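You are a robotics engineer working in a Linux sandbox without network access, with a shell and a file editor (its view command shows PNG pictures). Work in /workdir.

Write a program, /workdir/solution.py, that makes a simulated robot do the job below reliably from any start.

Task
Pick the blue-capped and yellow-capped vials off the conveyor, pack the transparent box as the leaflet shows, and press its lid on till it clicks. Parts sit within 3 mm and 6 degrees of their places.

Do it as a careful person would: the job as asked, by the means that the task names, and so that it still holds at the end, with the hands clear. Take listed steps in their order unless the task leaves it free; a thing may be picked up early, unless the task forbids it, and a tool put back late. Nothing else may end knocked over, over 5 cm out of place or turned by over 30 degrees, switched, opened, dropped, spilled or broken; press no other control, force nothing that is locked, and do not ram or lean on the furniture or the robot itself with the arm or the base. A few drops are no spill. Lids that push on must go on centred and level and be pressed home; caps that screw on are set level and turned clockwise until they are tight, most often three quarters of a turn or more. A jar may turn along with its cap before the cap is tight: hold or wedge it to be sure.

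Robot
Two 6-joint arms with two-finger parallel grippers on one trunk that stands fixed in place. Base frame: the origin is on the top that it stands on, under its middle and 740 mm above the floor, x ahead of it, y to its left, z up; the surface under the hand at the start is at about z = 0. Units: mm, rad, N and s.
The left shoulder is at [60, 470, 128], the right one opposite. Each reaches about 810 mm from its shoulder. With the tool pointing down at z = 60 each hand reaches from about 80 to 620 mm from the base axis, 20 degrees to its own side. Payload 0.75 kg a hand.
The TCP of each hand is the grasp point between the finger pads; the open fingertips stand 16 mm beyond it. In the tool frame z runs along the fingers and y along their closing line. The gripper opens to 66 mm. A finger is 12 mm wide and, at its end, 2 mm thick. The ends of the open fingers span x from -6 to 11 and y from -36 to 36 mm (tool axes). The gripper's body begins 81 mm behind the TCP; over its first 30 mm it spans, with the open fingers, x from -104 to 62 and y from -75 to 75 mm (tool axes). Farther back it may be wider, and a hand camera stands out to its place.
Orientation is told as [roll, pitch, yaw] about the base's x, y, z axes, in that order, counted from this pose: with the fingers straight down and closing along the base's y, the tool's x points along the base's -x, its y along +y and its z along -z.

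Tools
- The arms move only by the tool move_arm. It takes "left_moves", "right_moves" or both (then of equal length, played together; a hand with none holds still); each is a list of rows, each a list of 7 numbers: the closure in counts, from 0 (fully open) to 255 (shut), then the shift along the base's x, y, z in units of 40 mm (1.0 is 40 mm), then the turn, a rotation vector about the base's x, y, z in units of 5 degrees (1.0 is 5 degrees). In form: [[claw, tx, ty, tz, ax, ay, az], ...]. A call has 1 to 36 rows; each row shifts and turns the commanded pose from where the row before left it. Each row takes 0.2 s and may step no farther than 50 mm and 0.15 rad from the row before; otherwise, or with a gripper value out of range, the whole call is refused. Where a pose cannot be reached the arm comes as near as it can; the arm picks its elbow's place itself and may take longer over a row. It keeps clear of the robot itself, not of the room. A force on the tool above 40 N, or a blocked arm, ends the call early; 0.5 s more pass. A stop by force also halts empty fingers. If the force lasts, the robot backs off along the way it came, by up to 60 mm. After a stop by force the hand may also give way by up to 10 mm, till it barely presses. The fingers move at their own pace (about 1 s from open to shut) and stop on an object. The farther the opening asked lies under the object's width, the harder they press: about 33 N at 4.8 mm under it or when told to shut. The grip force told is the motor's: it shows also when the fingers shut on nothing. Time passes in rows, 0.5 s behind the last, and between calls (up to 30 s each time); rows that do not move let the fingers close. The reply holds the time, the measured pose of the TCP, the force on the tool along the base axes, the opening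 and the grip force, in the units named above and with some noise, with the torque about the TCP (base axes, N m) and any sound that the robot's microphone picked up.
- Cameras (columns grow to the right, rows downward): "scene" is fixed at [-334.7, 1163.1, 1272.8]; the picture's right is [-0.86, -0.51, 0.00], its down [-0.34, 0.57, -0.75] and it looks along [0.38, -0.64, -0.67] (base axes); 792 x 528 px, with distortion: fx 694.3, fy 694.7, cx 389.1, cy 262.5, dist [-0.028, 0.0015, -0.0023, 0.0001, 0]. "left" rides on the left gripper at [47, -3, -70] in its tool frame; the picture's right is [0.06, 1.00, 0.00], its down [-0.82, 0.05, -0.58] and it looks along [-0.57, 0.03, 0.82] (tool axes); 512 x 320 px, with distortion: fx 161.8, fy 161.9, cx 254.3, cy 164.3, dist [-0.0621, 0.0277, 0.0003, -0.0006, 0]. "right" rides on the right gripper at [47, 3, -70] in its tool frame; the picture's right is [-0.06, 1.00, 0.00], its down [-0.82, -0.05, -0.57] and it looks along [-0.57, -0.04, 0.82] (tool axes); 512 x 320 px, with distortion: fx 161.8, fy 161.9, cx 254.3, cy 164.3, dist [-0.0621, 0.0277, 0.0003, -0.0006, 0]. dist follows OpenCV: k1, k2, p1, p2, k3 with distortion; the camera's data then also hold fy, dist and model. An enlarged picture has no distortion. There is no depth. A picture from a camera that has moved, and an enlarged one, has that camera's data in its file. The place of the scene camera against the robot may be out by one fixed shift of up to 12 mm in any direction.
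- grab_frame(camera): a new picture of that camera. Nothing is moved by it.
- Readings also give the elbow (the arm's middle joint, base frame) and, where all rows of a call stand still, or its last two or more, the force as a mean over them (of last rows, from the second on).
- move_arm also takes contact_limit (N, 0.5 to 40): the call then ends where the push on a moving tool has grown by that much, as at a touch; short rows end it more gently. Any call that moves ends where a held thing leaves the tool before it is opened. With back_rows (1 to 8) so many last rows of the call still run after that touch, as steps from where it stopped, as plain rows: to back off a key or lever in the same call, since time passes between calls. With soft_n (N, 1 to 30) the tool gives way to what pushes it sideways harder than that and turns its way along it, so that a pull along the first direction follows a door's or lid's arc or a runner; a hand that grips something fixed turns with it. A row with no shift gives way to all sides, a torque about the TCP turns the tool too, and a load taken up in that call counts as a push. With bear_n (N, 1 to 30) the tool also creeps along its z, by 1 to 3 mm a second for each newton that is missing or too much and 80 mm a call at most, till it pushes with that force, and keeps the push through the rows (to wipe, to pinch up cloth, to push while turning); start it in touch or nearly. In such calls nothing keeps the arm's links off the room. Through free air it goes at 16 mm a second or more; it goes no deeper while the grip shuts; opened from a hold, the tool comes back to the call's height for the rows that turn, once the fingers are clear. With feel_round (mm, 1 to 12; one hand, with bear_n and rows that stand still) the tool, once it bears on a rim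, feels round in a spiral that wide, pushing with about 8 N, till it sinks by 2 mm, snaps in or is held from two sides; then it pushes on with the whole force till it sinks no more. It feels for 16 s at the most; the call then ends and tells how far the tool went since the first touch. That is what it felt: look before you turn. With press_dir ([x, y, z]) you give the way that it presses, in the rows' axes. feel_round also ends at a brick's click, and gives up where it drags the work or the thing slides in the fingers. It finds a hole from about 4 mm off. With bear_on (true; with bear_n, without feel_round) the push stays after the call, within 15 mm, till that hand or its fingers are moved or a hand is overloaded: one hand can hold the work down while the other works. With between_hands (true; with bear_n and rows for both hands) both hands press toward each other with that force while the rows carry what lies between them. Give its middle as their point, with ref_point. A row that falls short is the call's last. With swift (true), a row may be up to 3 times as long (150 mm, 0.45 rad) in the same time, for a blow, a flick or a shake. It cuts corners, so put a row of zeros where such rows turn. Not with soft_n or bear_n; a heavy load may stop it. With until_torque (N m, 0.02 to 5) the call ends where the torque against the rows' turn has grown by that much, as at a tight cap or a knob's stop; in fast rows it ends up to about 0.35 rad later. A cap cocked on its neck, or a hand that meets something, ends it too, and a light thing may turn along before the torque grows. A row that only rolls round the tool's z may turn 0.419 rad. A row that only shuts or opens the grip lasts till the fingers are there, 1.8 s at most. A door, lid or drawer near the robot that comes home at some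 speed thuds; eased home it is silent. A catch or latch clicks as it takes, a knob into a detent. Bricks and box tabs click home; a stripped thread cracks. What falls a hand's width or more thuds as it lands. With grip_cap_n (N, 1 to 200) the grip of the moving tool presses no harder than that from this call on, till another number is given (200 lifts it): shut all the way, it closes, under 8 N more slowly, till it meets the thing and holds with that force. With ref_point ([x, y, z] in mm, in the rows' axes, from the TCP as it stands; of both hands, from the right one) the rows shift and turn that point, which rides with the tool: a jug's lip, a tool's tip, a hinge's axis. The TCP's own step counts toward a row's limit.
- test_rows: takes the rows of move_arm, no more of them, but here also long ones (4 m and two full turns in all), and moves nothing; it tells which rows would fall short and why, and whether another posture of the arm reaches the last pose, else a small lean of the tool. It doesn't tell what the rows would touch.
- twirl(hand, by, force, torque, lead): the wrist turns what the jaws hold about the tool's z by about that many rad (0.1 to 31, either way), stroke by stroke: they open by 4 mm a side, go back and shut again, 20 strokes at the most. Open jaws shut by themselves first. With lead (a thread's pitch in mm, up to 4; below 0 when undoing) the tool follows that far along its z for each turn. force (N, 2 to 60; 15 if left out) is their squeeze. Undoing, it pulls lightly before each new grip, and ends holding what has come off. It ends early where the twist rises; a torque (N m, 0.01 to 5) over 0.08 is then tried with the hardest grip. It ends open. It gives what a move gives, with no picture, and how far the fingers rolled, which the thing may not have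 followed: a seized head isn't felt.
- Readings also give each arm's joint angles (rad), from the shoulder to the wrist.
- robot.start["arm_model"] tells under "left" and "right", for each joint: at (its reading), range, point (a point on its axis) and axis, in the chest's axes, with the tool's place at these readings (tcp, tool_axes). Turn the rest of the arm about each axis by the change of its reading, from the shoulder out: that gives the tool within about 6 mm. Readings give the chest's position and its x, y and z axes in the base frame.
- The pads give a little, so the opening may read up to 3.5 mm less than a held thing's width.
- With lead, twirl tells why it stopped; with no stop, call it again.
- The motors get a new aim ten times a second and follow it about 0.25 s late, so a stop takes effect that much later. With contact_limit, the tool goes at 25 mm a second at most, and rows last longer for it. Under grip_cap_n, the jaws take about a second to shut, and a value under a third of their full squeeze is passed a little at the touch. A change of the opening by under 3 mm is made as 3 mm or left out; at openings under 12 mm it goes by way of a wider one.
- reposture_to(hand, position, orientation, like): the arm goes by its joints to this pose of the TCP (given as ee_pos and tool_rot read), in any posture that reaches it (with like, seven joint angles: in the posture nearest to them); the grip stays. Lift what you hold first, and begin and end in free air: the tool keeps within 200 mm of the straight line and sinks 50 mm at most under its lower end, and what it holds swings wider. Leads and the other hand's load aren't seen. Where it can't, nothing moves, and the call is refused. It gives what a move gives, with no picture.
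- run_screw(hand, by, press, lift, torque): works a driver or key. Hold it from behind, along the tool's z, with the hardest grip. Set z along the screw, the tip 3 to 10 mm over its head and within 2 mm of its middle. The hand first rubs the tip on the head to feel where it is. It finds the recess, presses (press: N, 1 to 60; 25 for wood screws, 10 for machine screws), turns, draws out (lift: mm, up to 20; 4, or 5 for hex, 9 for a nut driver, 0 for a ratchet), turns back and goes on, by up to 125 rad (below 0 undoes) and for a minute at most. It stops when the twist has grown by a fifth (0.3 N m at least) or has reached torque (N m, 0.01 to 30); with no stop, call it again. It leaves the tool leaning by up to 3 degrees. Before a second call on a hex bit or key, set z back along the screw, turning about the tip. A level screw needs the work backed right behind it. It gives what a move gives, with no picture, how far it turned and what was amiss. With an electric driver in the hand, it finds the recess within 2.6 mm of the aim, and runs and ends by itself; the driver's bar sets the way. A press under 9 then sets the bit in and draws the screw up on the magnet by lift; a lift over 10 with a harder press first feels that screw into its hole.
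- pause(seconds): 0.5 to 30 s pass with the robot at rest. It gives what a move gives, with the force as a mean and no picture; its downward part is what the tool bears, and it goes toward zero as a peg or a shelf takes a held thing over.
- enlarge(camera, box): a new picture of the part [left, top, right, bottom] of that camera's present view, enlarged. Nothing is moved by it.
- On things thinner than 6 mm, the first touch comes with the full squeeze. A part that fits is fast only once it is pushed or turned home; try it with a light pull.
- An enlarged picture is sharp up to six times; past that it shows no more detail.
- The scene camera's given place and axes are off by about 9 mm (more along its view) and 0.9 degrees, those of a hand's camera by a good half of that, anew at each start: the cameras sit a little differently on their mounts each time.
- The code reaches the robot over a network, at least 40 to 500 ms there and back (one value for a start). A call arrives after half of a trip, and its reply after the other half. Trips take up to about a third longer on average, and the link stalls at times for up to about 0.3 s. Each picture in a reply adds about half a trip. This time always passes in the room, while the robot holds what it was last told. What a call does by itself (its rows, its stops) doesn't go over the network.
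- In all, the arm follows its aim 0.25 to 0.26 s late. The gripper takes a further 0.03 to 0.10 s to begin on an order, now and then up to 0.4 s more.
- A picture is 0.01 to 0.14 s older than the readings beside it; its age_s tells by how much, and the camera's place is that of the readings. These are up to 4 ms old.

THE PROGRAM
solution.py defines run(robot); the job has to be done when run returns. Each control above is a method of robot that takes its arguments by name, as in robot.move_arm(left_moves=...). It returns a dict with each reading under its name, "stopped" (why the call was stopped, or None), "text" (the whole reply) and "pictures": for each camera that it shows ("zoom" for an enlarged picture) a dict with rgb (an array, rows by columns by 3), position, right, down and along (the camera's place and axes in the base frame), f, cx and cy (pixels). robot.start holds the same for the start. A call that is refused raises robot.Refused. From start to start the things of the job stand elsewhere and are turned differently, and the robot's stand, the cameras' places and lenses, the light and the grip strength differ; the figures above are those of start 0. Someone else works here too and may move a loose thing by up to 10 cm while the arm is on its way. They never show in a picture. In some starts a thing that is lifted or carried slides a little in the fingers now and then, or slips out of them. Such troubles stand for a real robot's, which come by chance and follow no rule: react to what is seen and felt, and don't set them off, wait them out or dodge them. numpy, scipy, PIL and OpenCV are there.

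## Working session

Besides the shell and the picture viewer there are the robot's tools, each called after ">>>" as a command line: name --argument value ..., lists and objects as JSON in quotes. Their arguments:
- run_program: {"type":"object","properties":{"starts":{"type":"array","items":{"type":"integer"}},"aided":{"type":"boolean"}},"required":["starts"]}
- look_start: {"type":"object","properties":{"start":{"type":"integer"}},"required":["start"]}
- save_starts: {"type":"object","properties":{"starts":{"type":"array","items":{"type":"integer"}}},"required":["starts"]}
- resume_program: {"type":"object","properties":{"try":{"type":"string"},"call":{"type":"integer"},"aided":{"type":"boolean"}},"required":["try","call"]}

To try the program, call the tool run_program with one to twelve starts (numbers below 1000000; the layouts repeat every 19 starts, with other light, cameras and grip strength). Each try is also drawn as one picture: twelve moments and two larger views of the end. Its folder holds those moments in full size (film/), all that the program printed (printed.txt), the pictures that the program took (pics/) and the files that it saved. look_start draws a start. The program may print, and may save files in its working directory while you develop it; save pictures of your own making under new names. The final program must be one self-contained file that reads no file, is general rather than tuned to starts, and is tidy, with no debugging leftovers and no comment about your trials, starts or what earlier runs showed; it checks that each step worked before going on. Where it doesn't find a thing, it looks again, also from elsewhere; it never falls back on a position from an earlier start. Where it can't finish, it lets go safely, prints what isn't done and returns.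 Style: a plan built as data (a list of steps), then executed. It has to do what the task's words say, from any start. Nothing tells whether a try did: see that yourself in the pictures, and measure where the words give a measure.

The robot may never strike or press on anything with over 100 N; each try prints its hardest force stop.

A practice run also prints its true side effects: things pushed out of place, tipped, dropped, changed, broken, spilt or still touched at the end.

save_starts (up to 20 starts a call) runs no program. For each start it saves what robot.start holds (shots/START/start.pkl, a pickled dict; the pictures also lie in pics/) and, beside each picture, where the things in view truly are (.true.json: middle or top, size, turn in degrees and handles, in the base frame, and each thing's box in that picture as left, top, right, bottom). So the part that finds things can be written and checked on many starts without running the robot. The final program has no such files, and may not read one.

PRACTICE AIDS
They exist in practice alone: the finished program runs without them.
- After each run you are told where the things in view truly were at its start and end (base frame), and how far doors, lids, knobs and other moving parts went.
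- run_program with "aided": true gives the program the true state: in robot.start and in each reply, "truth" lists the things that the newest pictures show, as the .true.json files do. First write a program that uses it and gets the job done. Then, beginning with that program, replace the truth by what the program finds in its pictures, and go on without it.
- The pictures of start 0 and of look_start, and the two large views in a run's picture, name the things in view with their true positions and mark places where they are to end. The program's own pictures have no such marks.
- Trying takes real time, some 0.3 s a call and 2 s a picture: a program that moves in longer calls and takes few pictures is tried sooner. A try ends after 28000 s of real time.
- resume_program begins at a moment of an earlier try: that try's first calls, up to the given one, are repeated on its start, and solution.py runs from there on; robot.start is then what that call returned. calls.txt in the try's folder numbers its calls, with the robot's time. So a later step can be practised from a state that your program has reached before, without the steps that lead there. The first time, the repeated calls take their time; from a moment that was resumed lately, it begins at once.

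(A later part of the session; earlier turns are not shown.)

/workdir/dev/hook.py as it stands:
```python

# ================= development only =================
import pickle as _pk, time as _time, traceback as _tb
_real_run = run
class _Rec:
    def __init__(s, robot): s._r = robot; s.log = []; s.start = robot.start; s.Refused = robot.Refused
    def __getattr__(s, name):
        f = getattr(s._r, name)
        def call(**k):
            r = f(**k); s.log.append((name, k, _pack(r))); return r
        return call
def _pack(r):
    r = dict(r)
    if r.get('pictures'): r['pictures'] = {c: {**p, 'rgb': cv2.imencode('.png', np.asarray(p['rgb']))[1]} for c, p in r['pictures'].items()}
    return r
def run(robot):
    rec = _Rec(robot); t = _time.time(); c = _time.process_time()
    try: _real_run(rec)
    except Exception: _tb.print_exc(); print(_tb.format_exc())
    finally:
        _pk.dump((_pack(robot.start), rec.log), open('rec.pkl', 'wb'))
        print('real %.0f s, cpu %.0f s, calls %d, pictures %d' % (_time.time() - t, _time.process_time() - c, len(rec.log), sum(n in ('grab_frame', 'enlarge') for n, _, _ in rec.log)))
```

View /workdir/tmp/v.png

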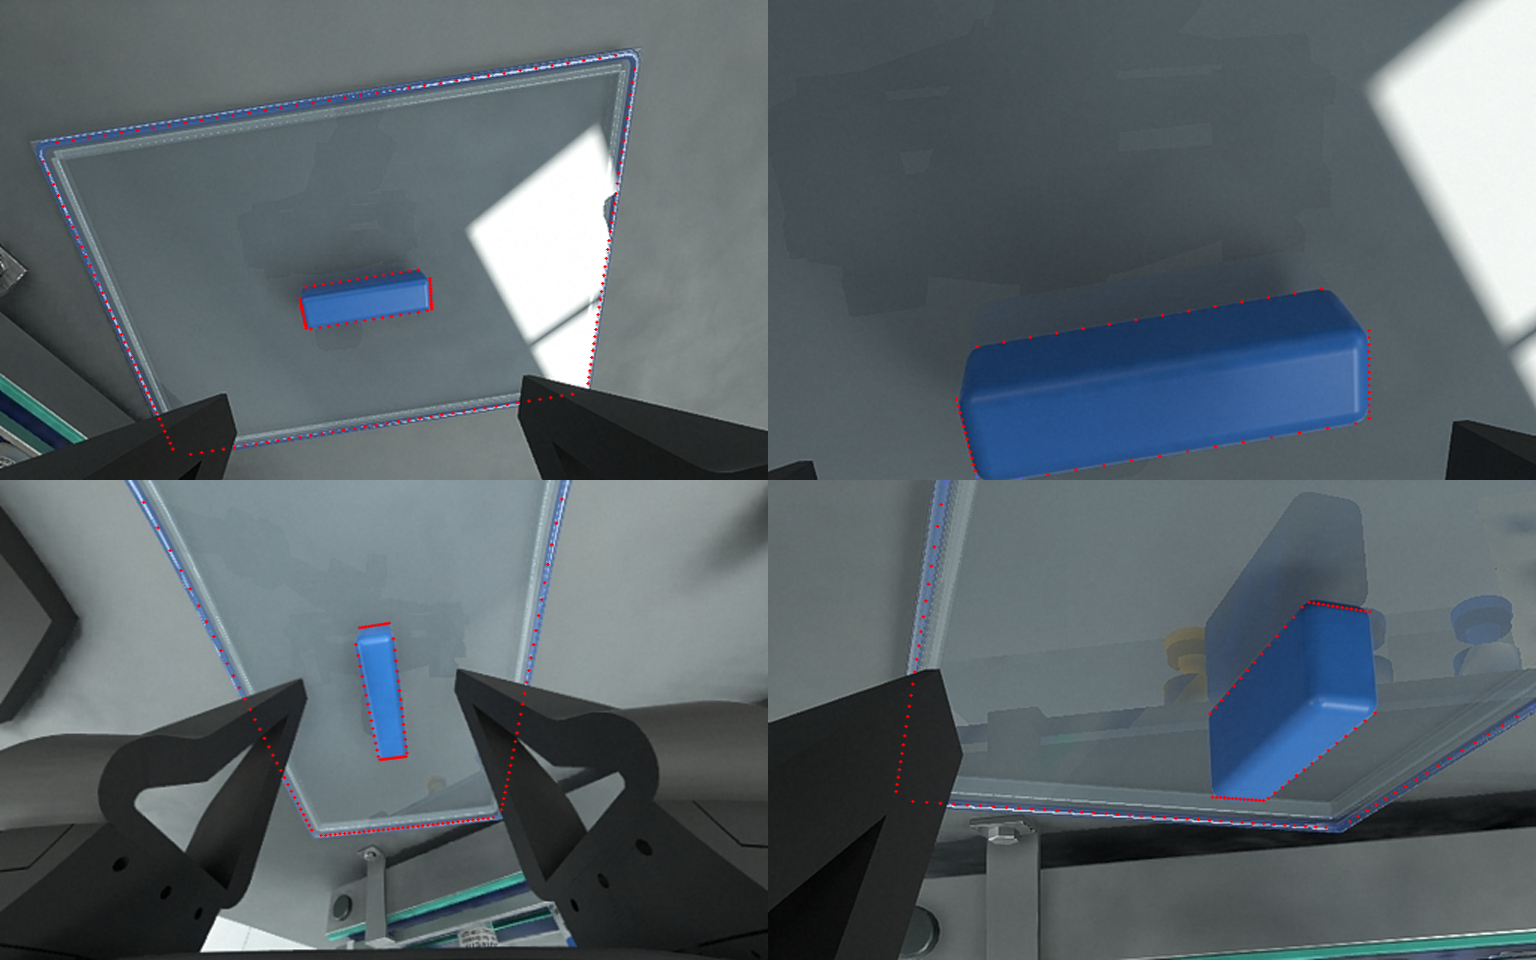

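```bash
cd /workdir && ls && wc -l src/*.py && cat mk.sh && cat src/00_head.py src/10_geometry.py src/20_arm.py
```

```text
cal18.py
dev
devlib.py
explib.py
geo.py
mk.sh
old
pics
plot.py
runs
shape.py
shots
solution.py
src
start0
t1.py
t2.py
t3.py
t4.py
t5.py
t6.py
tmp
tools_common.py
view.py
   23 src/00_head.py
   72 src/10_geometry.py
  173 src/20_arm.py
  211 src/30_vision.py
  129 src/40_parts.py
  175 src/50_bench.py
  783 total
#!/bin/bash
# mk.sh [extra dev file]: development build with the recorder
cat src/*.py $1 dev/hook.py > solution.py
"""Packs the sample vial box: insert, yellow vials, blue vials, desiccant, lid.

The arms' readings are off by several degrees, so each arm first calibrates itself on the
white insert and goes on refining that with every later look.  Each part is measured just
before it is gripped, again in the fingers over its place, and once more after release.
Lengths are in mm and angles in rad; poses are 4 x 4 matrices in the base frame.
"""
from collections import namedtuple
from dataclasses import dataclass

import cv2
import numpy as np
from scipy.ndimage import map_coordinates
from scipy.optimize import least_squares, linear_sum_assignment
from scipy.spatial.transform import Rotation

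DEG = np.pi / 180
X, Y, Z = np.eye(3)


class Trouble(Exception):
    """A step did not work out."""


# ---------------------------------------------------------------- geometry

def turn(vector):
    return cv2.Rodrigues(np.array(vector, float))[0]


def frame(position=(0, 0, 0), rotation=np.eye(3)):
    pose = np.eye(4)
    pose[:3, :3], pose[:3, 3] = rotation, position
    return pose


def flat(x, y, z, yaw=0.0):
    return frame((x, y, z), turn(Z * yaw))


def twist(vector):
    return frame(vector[:3], turn(vector[3:]))


def untwist(pose):
    return np.concatenate([pose[..., :3, 3], Rotation.from_matrix(pose[..., :3, :3]).as_rotvec()], -1)


def inv(pose):
    return np.linalg.inv(pose)


def carry(pose, points):
    return np.asarray(points, float) @ np.swapaxes(pose[..., :3, :3], -1, -2) + (
        pose[..., None, :3, 3] if pose.ndim > 2 else pose[:3, 3])


def shifted(pose, shift):
    return frame(shift) @ pose


def gap(start, goal):
    """Shift and rotation vector, in base axes, that lead from one pose to the other."""
    rotation = goal[..., :3, :3] @ np.swapaxes(start[..., :3, :3], -1, -2)
    return np.concatenate([goal[..., :3, 3] - start[..., :3, 3], Rotation.from_matrix(rotation).as_rotvec()], -1)


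def wrap(angle, period=2 * np.pi):
    return (angle + period / 2) % period - period / 2


def heading(pose):
    return np.arctan2(pose[1, 0], pose[0, 0])


def tilt(pose):
    return np.arccos(np.clip(pose[2, 2], -1, 1))


def norm(vector):
    return np.linalg.norm(vector, axis=-1)


def spokes(angles):
    angles = np.asarray(angles, float)
    return np.stack([np.cos(angles), np.sin(angles), np.zeros_like(angles)], -1)


DOWN = np.diag([-1.0, 1.0, -1.0])


def attitude(yaw, lean=0.0, roll=0.0):
    """Tool axes: fingers down, their tips swung by lean towards the direction yaw."""
    return turn(Z * yaw) @ turn(-Y * lean) @ turn(X * roll) @ DOWN


# ---------------------------------------------------------------- arms

JOINTS = [0, 1, 3, 4, 5, 6]
PLAY = np.array([0.12, 0.75, 0.4, 0.1, 0.15, 0.1]) * DEG     # how far friction lets each joint trail
WRIST = np.array([0.0, 0.0, -200.0])                         # in the tool frame
FULL_OPENING = 66.0
TIP = 16.0                                                   # the fingertips lie this far beyond the TCP
# Spread of an arm's unknowns: joint offsets, camera mount, give under gravity, footing on the bench.
SPREAD = np.r_[np.full(6, 2 * DEG), 4, 4, 7, np.full(3, 0.6 * DEG), np.full(4, 0.3 * DEG / 300),
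               2, 2, 2, 0.5 * DEG, 0.5 * DEG]


def finger_span(z):
    """A finger's lowest and highest tool x, and its thickness, at tool z."""
    back = np.clip(TIP - z, 0, None)
    return -2 - 0.42 * back, 9.5 + 0.24 * back, np.minimum(2 + 0.36 * back, 24)


def camera_pose(picture):
    axes = np.array([picture['right'], picture['down'], picture['along']]).T
    return frame(picture['position'], Rotation.from_matrix(axes).as_matrix())


class Arm:
    """One arm: its calibrated kinematics and moves that allow for the joints' friction."""

    def __init__(self, robot, side):
        self.robot, self.side = robot, side
        start, model = robot.start, robot.start['arm_model'][side]
        chest = frame(start['chest position'])
        points = carry(chest, np.array(model['point'])[JOINTS])
        axes = np.array(model['axis'])[JOINTS]
        self.screws = np.zeros((6, 4, 4))
        for screw, point, axis in zip(self.screws, points, axes / norm(axes)[:, None]):
            screw[:3, :3] = np.cross(np.eye(3), axis)
            screw[:3, 3] = np.cross(point, axis)
        self.rest = np.array(model['at'])[JOINTS]
        self.rest_tool = chest @ frame(model['tcp'], Rotation.from_matrix(np.array(model['tool_axes']).T).as_matrix())
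        self.shoulder = points[1]
        self.sign = np.sign(self.shoulder[1])
        self.errors = np.zeros(len(SPREAD))
        self.lead = np.zeros(6)                 # how far each joint's aim lies ahead of the joint
        self.claw = 0.0
        self.pad = np.array([2.5, 0.0])         # middle of the pads in tool x and y
        self.calibrated = False
        self.read(start)
        self.mount = inv(self.reading) @ camera_pose(start['pictures'][side])

    def forward(self, angles):
        pose = np.eye(4)
        for screw, angle in zip(self.screws, np.moveaxis(angles - self.rest, -1, 0)):
            angle = np.asarray(angle)[..., None, None]
            pose = pose @ (np.eye(4) + np.sin(angle) * screw + (1 - np.cos(angle)) * (screw @ screw))
        return pose @ self.rest_tool

    def levers(self, angles):
        """How much the hand rises per radian of the four joints that bear its weight."""
        nudged = self.forward(angles[..., None, :] + np.vstack([np.zeros(6), np.eye(6)[1:5] * 1e-4]))
        heights = nudged[..., 2, 3] + nudged[..., 2, 2] * WRIST[2] / 2
        return (heights[..., 1:] - heights[..., :1]) / 1e-4

    def tool_at(self, angles, errors=None, levers=None):
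        """Where the tool truly is when the motors read these angles."""
        errors = self.errors if errors is None else errors
        true = angles + errors[:6]
        true[..., 1:5] -= errors[12:16] * (self.levers(angles) if levers is None else levers)
        foot = self.shoulder * [1, 1, 0]
        return frame(foot + errors[16:19], turn([*errors[19:21], 0])) @ frame(-foot) @ self.forward(true)

    def lens(self, errors=None):
        """The camera's pose in the tool frame."""
        return self.mount @ twist((self.errors if errors is None else errors)[6:12])

    @property
    def tool(self):
        return self.tool_at(self.angles)

    @staticmethod
    def rates(model, angles):
        """A model's pose at these angles and its Jacobian."""
        poses = model(angles + np.vstack([np.zeros(6), np.eye(6) * 1e-5]))
        return poses[0], gap(poses[:1], poses[1:]).T / 1e-5

    def solve(self, model, goal, angles, rounds=6):
        scale = np.r_[1, 1, 1, 200, 200, 200][:, None]
        for _ in range(rounds):
            pose, rates = self.rates(model, angles)
            rates, miss = rates * scale, gap(pose, goal) * scale[:, 0]
            if norm(miss) < 1e-3:
                break
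            angles = angles + np.linalg.solve(rates.T @ rates + 20 * np.eye(6), rates.T @ miss)
        return angles

    def read(self, reply):
        key = self.side + '_'
        rotation = Rotation.from_euler('xyz', reply[key + 'tool_rot']).as_matrix() @ DOWN
        self.reading = frame(reply[key + 'ee_pos'], rotation)
        self.angles = self.solve(self.forward, self.reading, np.array(reply[key + 'joint angles'])[JOINTS])
        self.width = reply[key + 'gripper_width']
        self.force = np.array(reply[key + 'ft_force'])
        self.text = reply['text']

    def bearing(self, point):
        return np.arctan2(point[1] - self.shoulder[1], point[0] - self.shoulder[0])

    def route(self, start, goal, pace):
        """Poses from start to goal on an arc round the shoulder that does not wind up the wrist."""
        def polar(pose):
            offset, bearing = pose[:3, 3] - self.shoulder, self.bearing(pose[:3, 3])
            yaw = np.arctan2(-pose[0, 1], pose[1, 1])
            lean = untwist(frame(rotation=turn(-Z * yaw) @ pose[:3, :3] @ DOWN))[3:]
            return np.r_[bearing, norm(offset[:2]), offset[2], wrap(yaw - bearing), lean]

        def poses(count):
            return np.array([frame(self.shoulder + radius * spokes(bearing) + height * Z,
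                                   turn(Z * (bearing + yaw)) @ turn(lean) @ DOWN)
                             for bearing, radius, height, yaw, *lean in np.linspace(*ends, count + 1)])

        ends = polar(start), polar(goal)
        coarse = poses(8)
        steps = gap(coarse[:-1], coarse[1:])
        longest = max(norm(steps[:, :3]).max() / pace, norm(steps[:, 3:]).max() / min(0.12, pace / 100))
        return poses(max(1, int(np.ceil(8 * longest))))

    def send(self, steps, **options):
        """Plays steps (shift and rotation vector each); returns why the arm stopped, or None."""
        rows = [[float(self.claw), *map(float, step[:3] / 40), *map(float, step[3:] / (5 * DEG))] for step in steps]
        for first in range(0, len(rows), 36):
            reply = self.robot.move_arm(**{self.side + '_moves': rows[first:first + 36]}, **options)
            self.read(reply)
            if reply['stopped']:
                return reply['stopped']
        return None

    def drive(self, target, course, pace, **options):
        """Aims each joint past its target by its play; course is the way in which it arrives."""
        before, lead = self.angles, np.where(np.abs(course) > 0.02 * DEG, np.sign(course) * PLAY, self.lead)
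        poses = self.route(self.forward(before + self.lead), self.forward(target + lead), pace)
        stopped = self.send([*gap(poses[:-1], poses[1:]), np.zeros(6)], **options)
        self.lead = np.where(np.abs(self.angles - before) > 0.3 * DEG, lead,
                             np.clip(target + lead - self.angles, -PLAY, PLAY))
        return stopped

    def move(self, goal, pace=40.0, **options):
        """Takes the tool to a true pose."""
        trail = [self.angles]
        for pose in self.route(self.tool, goal, 40.0)[1:]:
            trail.append(self.solve(self.tool_at, pose, trail[-1], 2))
        target = self.solve(self.tool_at, goal, trail[-1])
        return self.drive(target, target - trail[max(0, len(trail) - 3)], pace, **options)

    def nudge(self, goal, point, pace=6.0, **options):
        """A small exact move of a point of the tool.  The shoulder has too much play to turn
        back by a little, so the tool tilts slightly instead."""
        pose, rates = self.rates(lambda angles: self.tool_at(angles) @ frame(point), self.angles)
        miss = gap(pose, goal @ frame(point))
        step = np.linalg.solve(rates, miss)
        if step[1] * self.lead[1] < 0.5 * abs(step[1]) * PLAY[1] and abs(step[1]) < 0.5 * DEG:
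            weights = np.array([10, 10, 2, 2 / DEG, 2 / DEG, 10 / DEG])
            others = [0, 2, 3, 4, 5]
            step = np.zeros(6)
            step[others] = np.linalg.lstsq(rates[:, others] * weights[:, None], miss * weights, rcond=None)[0]
        return self.drive(self.angles + step, step, pace, **options)

    def set_opening(self, width):
        """Sets the opening that the next move will ask for."""
        self.claw = float(np.clip(255 * (1 - width / FULL_OPENING), 0, 255))

    def grip(self, width):
        self.set_opening(width)
        return self.send(np.zeros((3, 6)))
```

```bash
cd /workdir && cat src/30_vision.py src/40_parts.py
```

```text
# ---------------------------------------------------------------- vision

CLEAR_VIEW = np.array([-np.sin(7 * DEG), 0, np.cos(7 * DEG)])    # tool axes: amid what the fingers leave free

# Points on a thing's edges: the edge's direction, the direction in which the picture's layer
# falls off, the layer (see View.layer) and, for thin bright lines rather than steps, their width.
Edges = namedtuple('Edges', 'points along falling layer width')
Fit = namedtuple('Fit', 'pose covariance share count')
Post = namedtuple('Post', 'pose radius height')


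class View:
    """A picture and the camera that took it."""

    def __init__(self, picture, arm=None):
        self.rgb = np.asarray(picture['rgb'], np.float32)
        self.focal = np.array([picture['f'], picture.get('fy', picture['f'])])
        self.centre = np.array([picture['cx'], picture['cy']])
        self.dist = picture.get('dist', np.zeros(5))
        self.told, self.arm, self.layers = camera_pose(picture), arm, {}
        if arm:
            self.angles = arm.solve(arm.forward, self.told @ inv(arm.mount), arm.angles)
            self.opening = arm.width

    @property
    def pose(self):
        return self.arm.tool_at(self.angles) @ self.arm.lens() if self.arm else self.told

    def pixels(self, points):
        """Pixels of points given in the camera's frame."""
        depth = np.maximum(points[..., 2], 1e-3)
        x, y = np.clip(points[..., 0] / depth, -3, 3), np.clip(points[..., 1] / depth, -3, 3)
        k1, k2, p1, p2, k3 = self.dist
        r2 = x * x + y * y
        radial = 1 + r2 * (k1 + r2 * (k2 + r2 * k3))
        return self.centre + self.focal * np.stack([x * radial + 2 * p1 * x * y + p2 * (r2 + 2 * x * x),
                                                    y * radial + 2 * p2 * x * y + p1 * (r2 + 2 * y * y)], -1)

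    def shows(self, points, margin=2.5):
        """Which of these points (camera frame) are in the picture and not behind the fingers."""
        pixels = self.pixels(points)
        shown = (points[..., 2] > 20) & np.all((pixels > 3) & (pixels < np.array(self.rgb.shape[1::-1]) - 4), -1)
        if self.arm and margin is not None:
            lens = self.arm.lens()
            rays = points @ lens[:3, :3].T
            for z in np.linspace(-45, TIP + margin, 12):
                part = (z - lens[2, 3]) / np.maximum(rays[..., 2], 1e-3)
                x, y = lens[0, 3] + part * rays[..., 0], lens[1, 3] + part * rays[..., 1] - self.arm.pad[1]
                shown &= ~((part < 1) & (x < finger_span(z)[1] + margin) & (np.abs(y) > self.opening / 2 - margin))
        return shown

    def layer(self, name):
        if name not in self.layers:
            self.layers[name] = self.make_layer(name)
        return self.layers[name]

    def make_layer(self, name):
        red, green, blue = cv2.split(cv2.GaussianBlur(self.rgb, (0, 0), 0.6))
        grey = (red + green + blue) / 3
        if name == 'grey':
            return grey
        if name == 'bluer':
            return blue - red
        if name == 'redder':
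            return red - blue
        if name in ('lines', 'blue lines'):
            source = grey if name == 'lines' else blue - red
            return np.minimum(cv2.morphologyEx(source, cv2.MORPH_TOPHAT, np.ones((5, 5), np.uint8)), 20) / 20
        tints = {'blue': np.minimum(green - red, blue - green) * 1.5,
                 'yellow': np.minimum(green, red) - blue - np.maximum(red - green, 0),
                 'orange': np.minimum(red - green, 1.5 * (green - blue)) * 1.5 - np.maximum(green - blue, 0) * 0.5,
                 'red': red - green - 1.5 * np.abs(green - blue)}
        return np.clip(tints[name] / (grey + 30) * 2.5 - 0.25, 0, 1)

    def plan(self, name, middle, reach, height, cell):
        """A layer as it would lie on a level plane (rows along y), and where the picture shows it."""
        ticks = np.arange(-round(reach / cell), round(reach / cell) + 1) * cell
        x, y = np.meshgrid(middle[0] + ticks, middle[1] + ticks)
        points = carry(inv(self.pose), np.stack([x, y, np.full_like(x, height)], -1))
        pixels = self.pixels(points).astype(np.float32)
        return cv2.remap(self.layer(name), pixels, None, cv2.INTER_LINEAR), self.shows(points)


def edges(points, along, falling, layer, width=0.0):
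    points = np.reshape(points, (-1, 3))
    return Edges(points, np.broadcast_to(along, points.shape), np.broadcast_to(falling, points.shape),
                 np.full(len(points), layer, 'U8'), np.full(len(points), width))


def joined(*groups):
    return Edges(*(np.concatenate(field) for field in zip(*groups)))


def arc(middle, radius, angles, layer, falling):
    """Part of a level circle; falling is +1 outward, -1 inward, or a direction."""
    out = spokes(angles)
    return edges(middle + radius * out, np.cross(Z, out), out * falling if np.isscalar(falling) else falling, layer)


def rectangle(length, breadth, height, layer, width=0.0, count=36):
    """A level rectangle of these half sizes; the layer falls off outward."""
    run = np.linspace(-0.93, 0.93, count)[:, None]
    return joined(*(edges(out * far * side + along * run * half + Z * height, along, out * side, layer, width)
                    for out, far, along, half in ((X, length, Y, breadth), (Y, breadth, X, length)) for side in (-1, 1)))


def behind(posts, eye, points):
    """Which points are hidden from the eye by one of these cylinders."""
    hidden = np.zeros(len(points), bool)
    for pose, radius, height in posts:
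        start, ends = carry(inv(pose), eye), carry(inv(pose), points)
        rays = ends - start
        fall = np.minimum(rays[:, 2], -1e-6)
        enter, leave = np.clip((height - start[2]) / fall, 0, 1), np.clip(-start[2] / fall, 0, 1)
        part = np.clip(-(rays[:, :2] @ start[:2]) / (norm(rays[:, :2]) ** 2 + 1e-9), enter, leave)
        hidden |= (leave > enter + 1e-4) & (norm(start[:2] + part[:, None] * rays[:, :2]) < radius)
    return hidden


def trace(view, pose, outline, reach):
    """Looks across each edge, within reach pixels; gives the pixels found, their normals, and where it found any."""
    points = carry(pose, outline.points)
    pixels = view.pixels(points)
    along = view.pixels(carry(pose, outline.points + 0.1 * outline.along)) - pixels
    along /= norm(along)[:, None] + 1e-9
    across = along[:, ::-1] * [1, -1]
    across *= np.where(np.sum(across * (view.pixels(carry(pose, outline.points + 0.1 * outline.falling)) - pixels), 1)
                       < 0, -1, 1)[:, None]
    offsets = np.arange(-reach, reach + 0.01, 0.25)
    span = np.where(outline.width > 0, np.maximum(1.8, outline.width * view.focal[0] / points[:, 2]), 0.75)

    def profile(shift):
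        values = np.zeros((len(points), len(offsets)))
        for name in set(outline.layer):
            rows = outline.layer == name
            spots = pixels[rows, None] + (offsets + shift[rows, None])[..., None] * across[rows, None]
            for slide in (-1, 0, 1):
                at = spots + slide * along[rows, None]
                values[rows] += map_coordinates(view.layer(name), [at[..., 1], at[..., 0]], order=1, mode='nearest') / 3
        return values

    inside, outside = profile(-span), profile(span)
    strength = inside - outside
    if outline.width.any():
        middle = (profile(-span / 4) + profile(span / 4)) / 2
        strength = np.where(outline.width[:, None] > 0, middle - np.maximum(inside, outside), strength)
    best = np.argmax(strength * (1 - 0.3 * (offsets / reach) ** 2), 1)
    peak = strength[np.arange(len(best)), best]
    weights = np.clip(strength - 0.6 * peak[:, None], 0, None) * (np.abs(offsets - offsets[best, None]) < 2.1) + 1e-9
    found = (peak > np.where(outline.width > 0, 3, 6)) & (best > 0) & (best < len(offsets) - 1)
    return pixels + across * (weights @ offsets / weights.sum(1))[:, None], across, found


def fit(view, outline, guess, doubt, reaches, pivot=None, posts=(), margin=2.5):
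    """Fits a thing's edges to the picture.  outline(eye) gives the edges seen from a point in the
    thing's frame; doubt is the guess's spread as a twist about pivot (the camera if left out)."""
    camera = view.pose
    pivot = np.eye(4) if pivot is None else inv(camera) @ pivot
    local, change = inv(pivot) @ inv(camera) @ guess, np.zeros(6)
    doubt = np.repeat(doubt, 6 // len(doubt)) * np.repeat([1, DEG], 3)
    for reach in reaches:
        pose = pivot @ twist(change) @ local
        seen = outline(inv(pose)[:3, 3])
        points = carry(pose, seen.points)
        shown = view.shows(points, margin) & ~behind(posts, camera[:3, 3], carry(camera, points))
        if shown.sum() < 12:
            return Fit(guess, np.diag(doubt ** 2), 0.0, 0)
        seen = Edges(*(field[shown] for field in seen))
        pixels, across, found = trace(view, pose, seen, reach)
        slack = max(0.35, reach / 7)
        for _ in range(4):
            trials = np.array([pivot @ twist(change + step) @ local for step in np.vstack([np.zeros(6), np.diag(doubt * 1e-3)])])
            misses = np.sum((view.pixels(carry(trials, seen.points)) - pixels) * across, -1)
            rates = (misses[1:] - misses[0]).T * 1e3
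            weights = found / (1 + (misses[0] / slack) ** 2) / (3 * slack) ** 2
            information = rates.T @ (rates * weights[:, None]) + np.eye(6)
            change -= doubt * np.linalg.solve(information, rates.T @ (weights * misses[0]) + change / doubt)
    good = found & (np.abs(misses[0]) < 0.8)
    return Fit(camera @ pivot @ twist(change) @ local, np.linalg.inv(information) * np.outer(doubt, doubt),
               good.mean(), int(good.sum()))


def match(layers, middle, cell, yaws, scales=(1.0,), count=3):
    """Slides a pattern over plans; layers are (plan, points, weight).  Gives the best (score, x, y, yaw, scale)."""
    best, which = np.full(layers[0][0].shape, -np.inf), np.zeros(layers[0][0].shape, int)
    options = [(yaw, scale) for yaw in yaws for scale in scales]
    for index, (yaw, scale) in enumerate(options):
        score = 0
        for plan, points, weight in layers:
            cells = np.round(points @ turn(Z * yaw).T * scale / cell).astype(int)[:, :2]
            half = np.abs(cells).max()
            kernel = np.zeros((2 * half + 1,) * 2, np.float32)
            np.add.at(kernel, (cells[:, 1] + half, cells[:, 0] + half), weight / len(cells))
            score = score + cv2.filter2D(np.float32(plan), -1, kernel, borderType=cv2.BORDER_CONSTANT)
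        which[score > best], best = index, np.maximum(best, score)
    rows, columns = np.nonzero(best >= cv2.dilate(np.float32(best), np.ones((int(24 / cell) | 1,) * 2, np.uint8)) - 1e-7)
    half = len(best) // 2
    return [(best[row, column], middle[0] + (column - half) * cell, middle[1] + (row - half) * cell, *options[which[row, column]])
            for row, column in sorted(zip(rows, columns), key=lambda at: -best[at])[:count]]


def patch(length, breadth, step):
    x, y = np.meshgrid(np.arange(-length, length + 0.01, step), np.arange(-breadth, breadth + 0.01, step))
    return np.stack([x.ravel(), y.ravel(), np.zeros(x.size)], -1)


def ring(inner, outer, step):
    points = patch(np.ceil(outer / step) * step, np.ceil(outer / step) * step, step)
    return points[(norm(points) >= inner) & (norm(points) <= outer)]


# ---------------------------------------------------------------- the parts' shapes and how they are found

INSERT_TOP, BOSS_TOP, BOSS_RADIUS = 19.0, 38.0, 15.0
HOLES = np.array([[along, across, 0.0] for across in (-41, 0, 41) for along in (-86, -45, 45, 86)])
BOX_LENGTH, BOX_BREADTH, BOX_TOP, BOX_FLOOR = 116.0, 71.0, 62.0, 2.0       # length and breadth are half sizes
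ROUND = np.linspace(0, 2 * np.pi, 24, endpoint=False)


def insert_outline(eye):
    outline = joined(*(arc(hole + Z * INSERT_TOP, 12.87, ROUND, 'grey', -1) for hole in HOLES),
                     rectangle(111.45, 66.4, INSERT_TOP, 'grey'))
    keep = ~behind([Post(np.eye(4), BOSS_RADIUS + 1, BOSS_TOP + 1)], eye, outline.points)
    return joined(Edges(*(field[keep] for field in outline)), arc(Z * BOSS_TOP, 10.6, ROUND, 'grey', -1))


def spot_insert(view, middle, reach, floor=0.0, yaws=np.arange(0, 180, 6) * DEG):
    """Likely poses of the insert: a bright slab with dark holes."""
    plan, shown = view.plan('grey', middle, reach + 130, floor + INSERT_TOP, 4.0)
    plan = np.log(np.clip(plan, 60, 255)) * shown
    plan -= cv2.GaussianBlur(plan, (0, 0), 4) / (cv2.GaussianBlur(np.float32(shown), (0, 0), 4) + 1e-3)
    plan = np.clip(plan, -0.15, 0.15) / 0.15 * shown
    slab = patch(108, 64, 4)
    nearest = norm(slab[:, None] - HOLES).min(1)
    layers = [(plan, slab[nearest < 10], -1.0), (plan, slab[(nearest > 15) & (nearest < 24)], 1.0)]
    eye = view.pose[:3, 3]
    return [frame(eye + (np.array([x, y, floor + INSERT_TOP]) - eye) / scale - Z * INSERT_TOP, turn(Z * yaw))
            for score, x, y, yaw, scale in match(layers, middle, 4.0, yaws, (0.92, 1.0, 1.08)) if score > 0.35]


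def measure_insert(view, near, reach):
    """The insert's fit, if it lies within about this reach of a pose; else None."""
    yaws = np.arange(0, 180, 6) * DEG if reach > 40 else heading(near) + np.array([-6, 0, 6]) * DEG
    scale = view.focal[0] / norm(view.pose[:3, 3] - near[:3, 3])
    fits = [fit(view, insert_outline, guess, (15, 5), [10 * scale, 6 * scale, 3, 2, 2], pivot=guess)
            for guess in spot_insert(view, near[:2, 3], reach, near[2, 3], yaws)]
    fits = [found for found in fits if found.share > 0.85 and found.count > 120 and tilt(found.pose) < 12 * DEG]
    if not fits:
        return None
    pose = max(fits, key=lambda found: found.count).pose
    if abs(wrap(heading(pose) - heading(near))) > np.pi / 2:
        pose = pose @ flat(0, 0, 0, np.pi)
    return fit(view, insert_outline, pose, (20, 6), [2])


BOX_RIM, BOX_FOOT = (114.5, 69.4, 60.5), (112.7, 67.9, 2.3)        # the bright lines along its edges


def box_outline(eye):
    return joined(rectangle(*BOX_RIM, 'grey', 3.0), rectangle(*BOX_FOOT, 'grey', 2.5))


def spot_box(view, middle, reach):
    """Likely poses of the box: two bright rectangles, one above the other, between four black corner blocks."""
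    def plan(name, height):
        values, shown = view.plan(name, middle, reach + 150, height, 3.0)
        return values * shown

    rim, foot = (plan('lines', size[2]) for size in (BOX_RIM, BOX_FOOT))
    grey, shown = view.plan('grey', middle, reach + 150, 8.0, 3.0)
    dark = np.clip(1 - grey / np.median(grey[shown]), -0.1, 0.4) / 0.4 * shown if shown.any() else 0 * grey
    blocks = np.vstack([(points + place) * [i, j, 0] for i in (-1, 1) for j in (-1, 1)
                        for points, place in ((patch(3, 12, 3), (124, 62, 0)), (patch(9, 3, 3), (104, 79, 0)))])
    sides = rectangle(124, 79, 0, '').points
    layers = [(rim, rectangle(*BOX_RIM, '').points, 1.0), (foot, rectangle(*BOX_FOOT, '').points, 1.0),
              (foot, patch(100, 55, 5), -1.0), (dark, blocks, 0.7),
              (dark, sides[(np.abs(sides[:, 0]) < 80) | (np.abs(sides[:, 1]) < 35)], -0.7)]
    return [(score, flat(x, y, 0, yaw)) for score, x, y, yaw, _ in match(layers, middle, 3.0, np.arange(0, 180, 2) * DEG)]


LID_RIM, LID_PLATE, LID_TOP = (114.5, 69.5, 9.5), 11.0, 31.0
HANDLE = (26.0, 7.0, 30.3)                                          # half sizes and height, less its rounding


def lid_outline(eye):
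    top, foot = rectangle(*HANDLE, 'bluer', count=14), rectangle(*HANDLE[:2], LID_PLATE, 'bluer', count=14)
    facing = np.sum((eye - top.points) * top.falling, 1) > 0
    return joined(rectangle(*LID_RIM, 'bluer', 2.5), Edges(*(field[~facing] for field in top)),
                  Edges(*(field[facing] for field in foot)))


def spot_lid(view, middle, reach, floor=0.0):
    """Likely poses of the lid: a blue bar in the middle of a blue rectangle."""
    handle, shown = view.plan('blue', middle, reach + 140, floor + LID_TOP - 3, 3.0)
    rim, rim_shown = view.plan('blue lines', middle, reach + 140, floor + LID_RIM[2], 3.0)
    layers = [(handle * shown, patch(21, 3, 3), 1.0), (handle * shown, ring(45, 60, 3), -2.0),
              (rim * rim_shown, rectangle(*LID_RIM, '').points, 1.5), (rim * rim_shown, ring(40, 60, 3), -1.5)]
    return [flat(x, y, floor, yaw) for score, x, y, yaw, _ in match(layers, middle, 3.0, np.arange(0, 180, 2) * DEG)
            if score > 0.6]


@dataclass(frozen=True)
class Kind:
    """A sort of round part."""
    name: str
    colour: str
    height: float
    radius: float
    top_radius: float
    depth: float                # how far below its top the fingertips go

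    def outline(self, eye):
        layer = 'bluer' if self.colour == 'blue' else 'redder'
        towards = np.arctan2(eye[1], eye[0])
        half = np.arccos(min(1.0, self.radius / (norm(eye[:2]) + 1e-9)))
        angles = np.linspace(-np.pi, np.pi, 72, endpoint=False)
        near, far = towards + angles[np.abs(angles) < half - 0.1], towards + angles[np.abs(angles) >= half]
        if self is DESICCANT:
            sides = [edges(self.radius * out + np.linspace(3, 29, 14)[:, None] * Z, Z, out, layer)
                     for out in spokes([towards - half, towards + half]) if half > 0]
            return joined(arc(Z * CAN[0], CAN[1], far, layer, 1), arc(Z * CAN[2], CAN[3], near, layer, 1), *sides)
        band = joined(arc(Z * VIAL[4], VIAL[6], near, layer, Z), arc(Z * VIAL[5], VIAL[6], near, layer, -Z))
        clear = ~behind([Post(frame(Z * 39), self.top_radius + 1.5, 9)], eye, band.points)
        return joined(arc(Z * VIAL[0], VIAL[1], far, layer, 1), arc(Z * VIAL[2], VIAL[3], near, layer, 1),
                      Edges(*(field[clear] for field in band)))

    def spot(self, view, middle, reach, floor, count=3):
        """Likely places of such parts standing at this height."""
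        plan, shown = view.plan(self.colour, middle, reach + 25, floor + self.height - 1, 2.0)
        layers = [(plan * shown, ring(0, self.top_radius - 2, 2), 1.0), (plan * shown, ring(16, 20, 2), -0.7)]
        return [np.array([x, y, floor]) for score, x, y, _, _ in match(layers, middle, 2.0, [0.0], count=count)
                if score > 0.4 and norm(np.subtract((x, y), middle[:2])) < reach * 1.42]


VIAL = (47.6, 11.05, 43.4, 11.15, 28.0, 22.0, 12.15)
CAN = (31.3, 9.4, 0.6, 9.5)
YELLOW, BLUE, RED = (Kind(f'{colour}-capped vial', colour, 48.0, 12.0, 11.15, 12.0) for colour in ('yellow', 'blue', 'red'))
DESICCANT = Kind('desiccant', 'orange', 32.0, 9.7, 9.7, 11.0)
```

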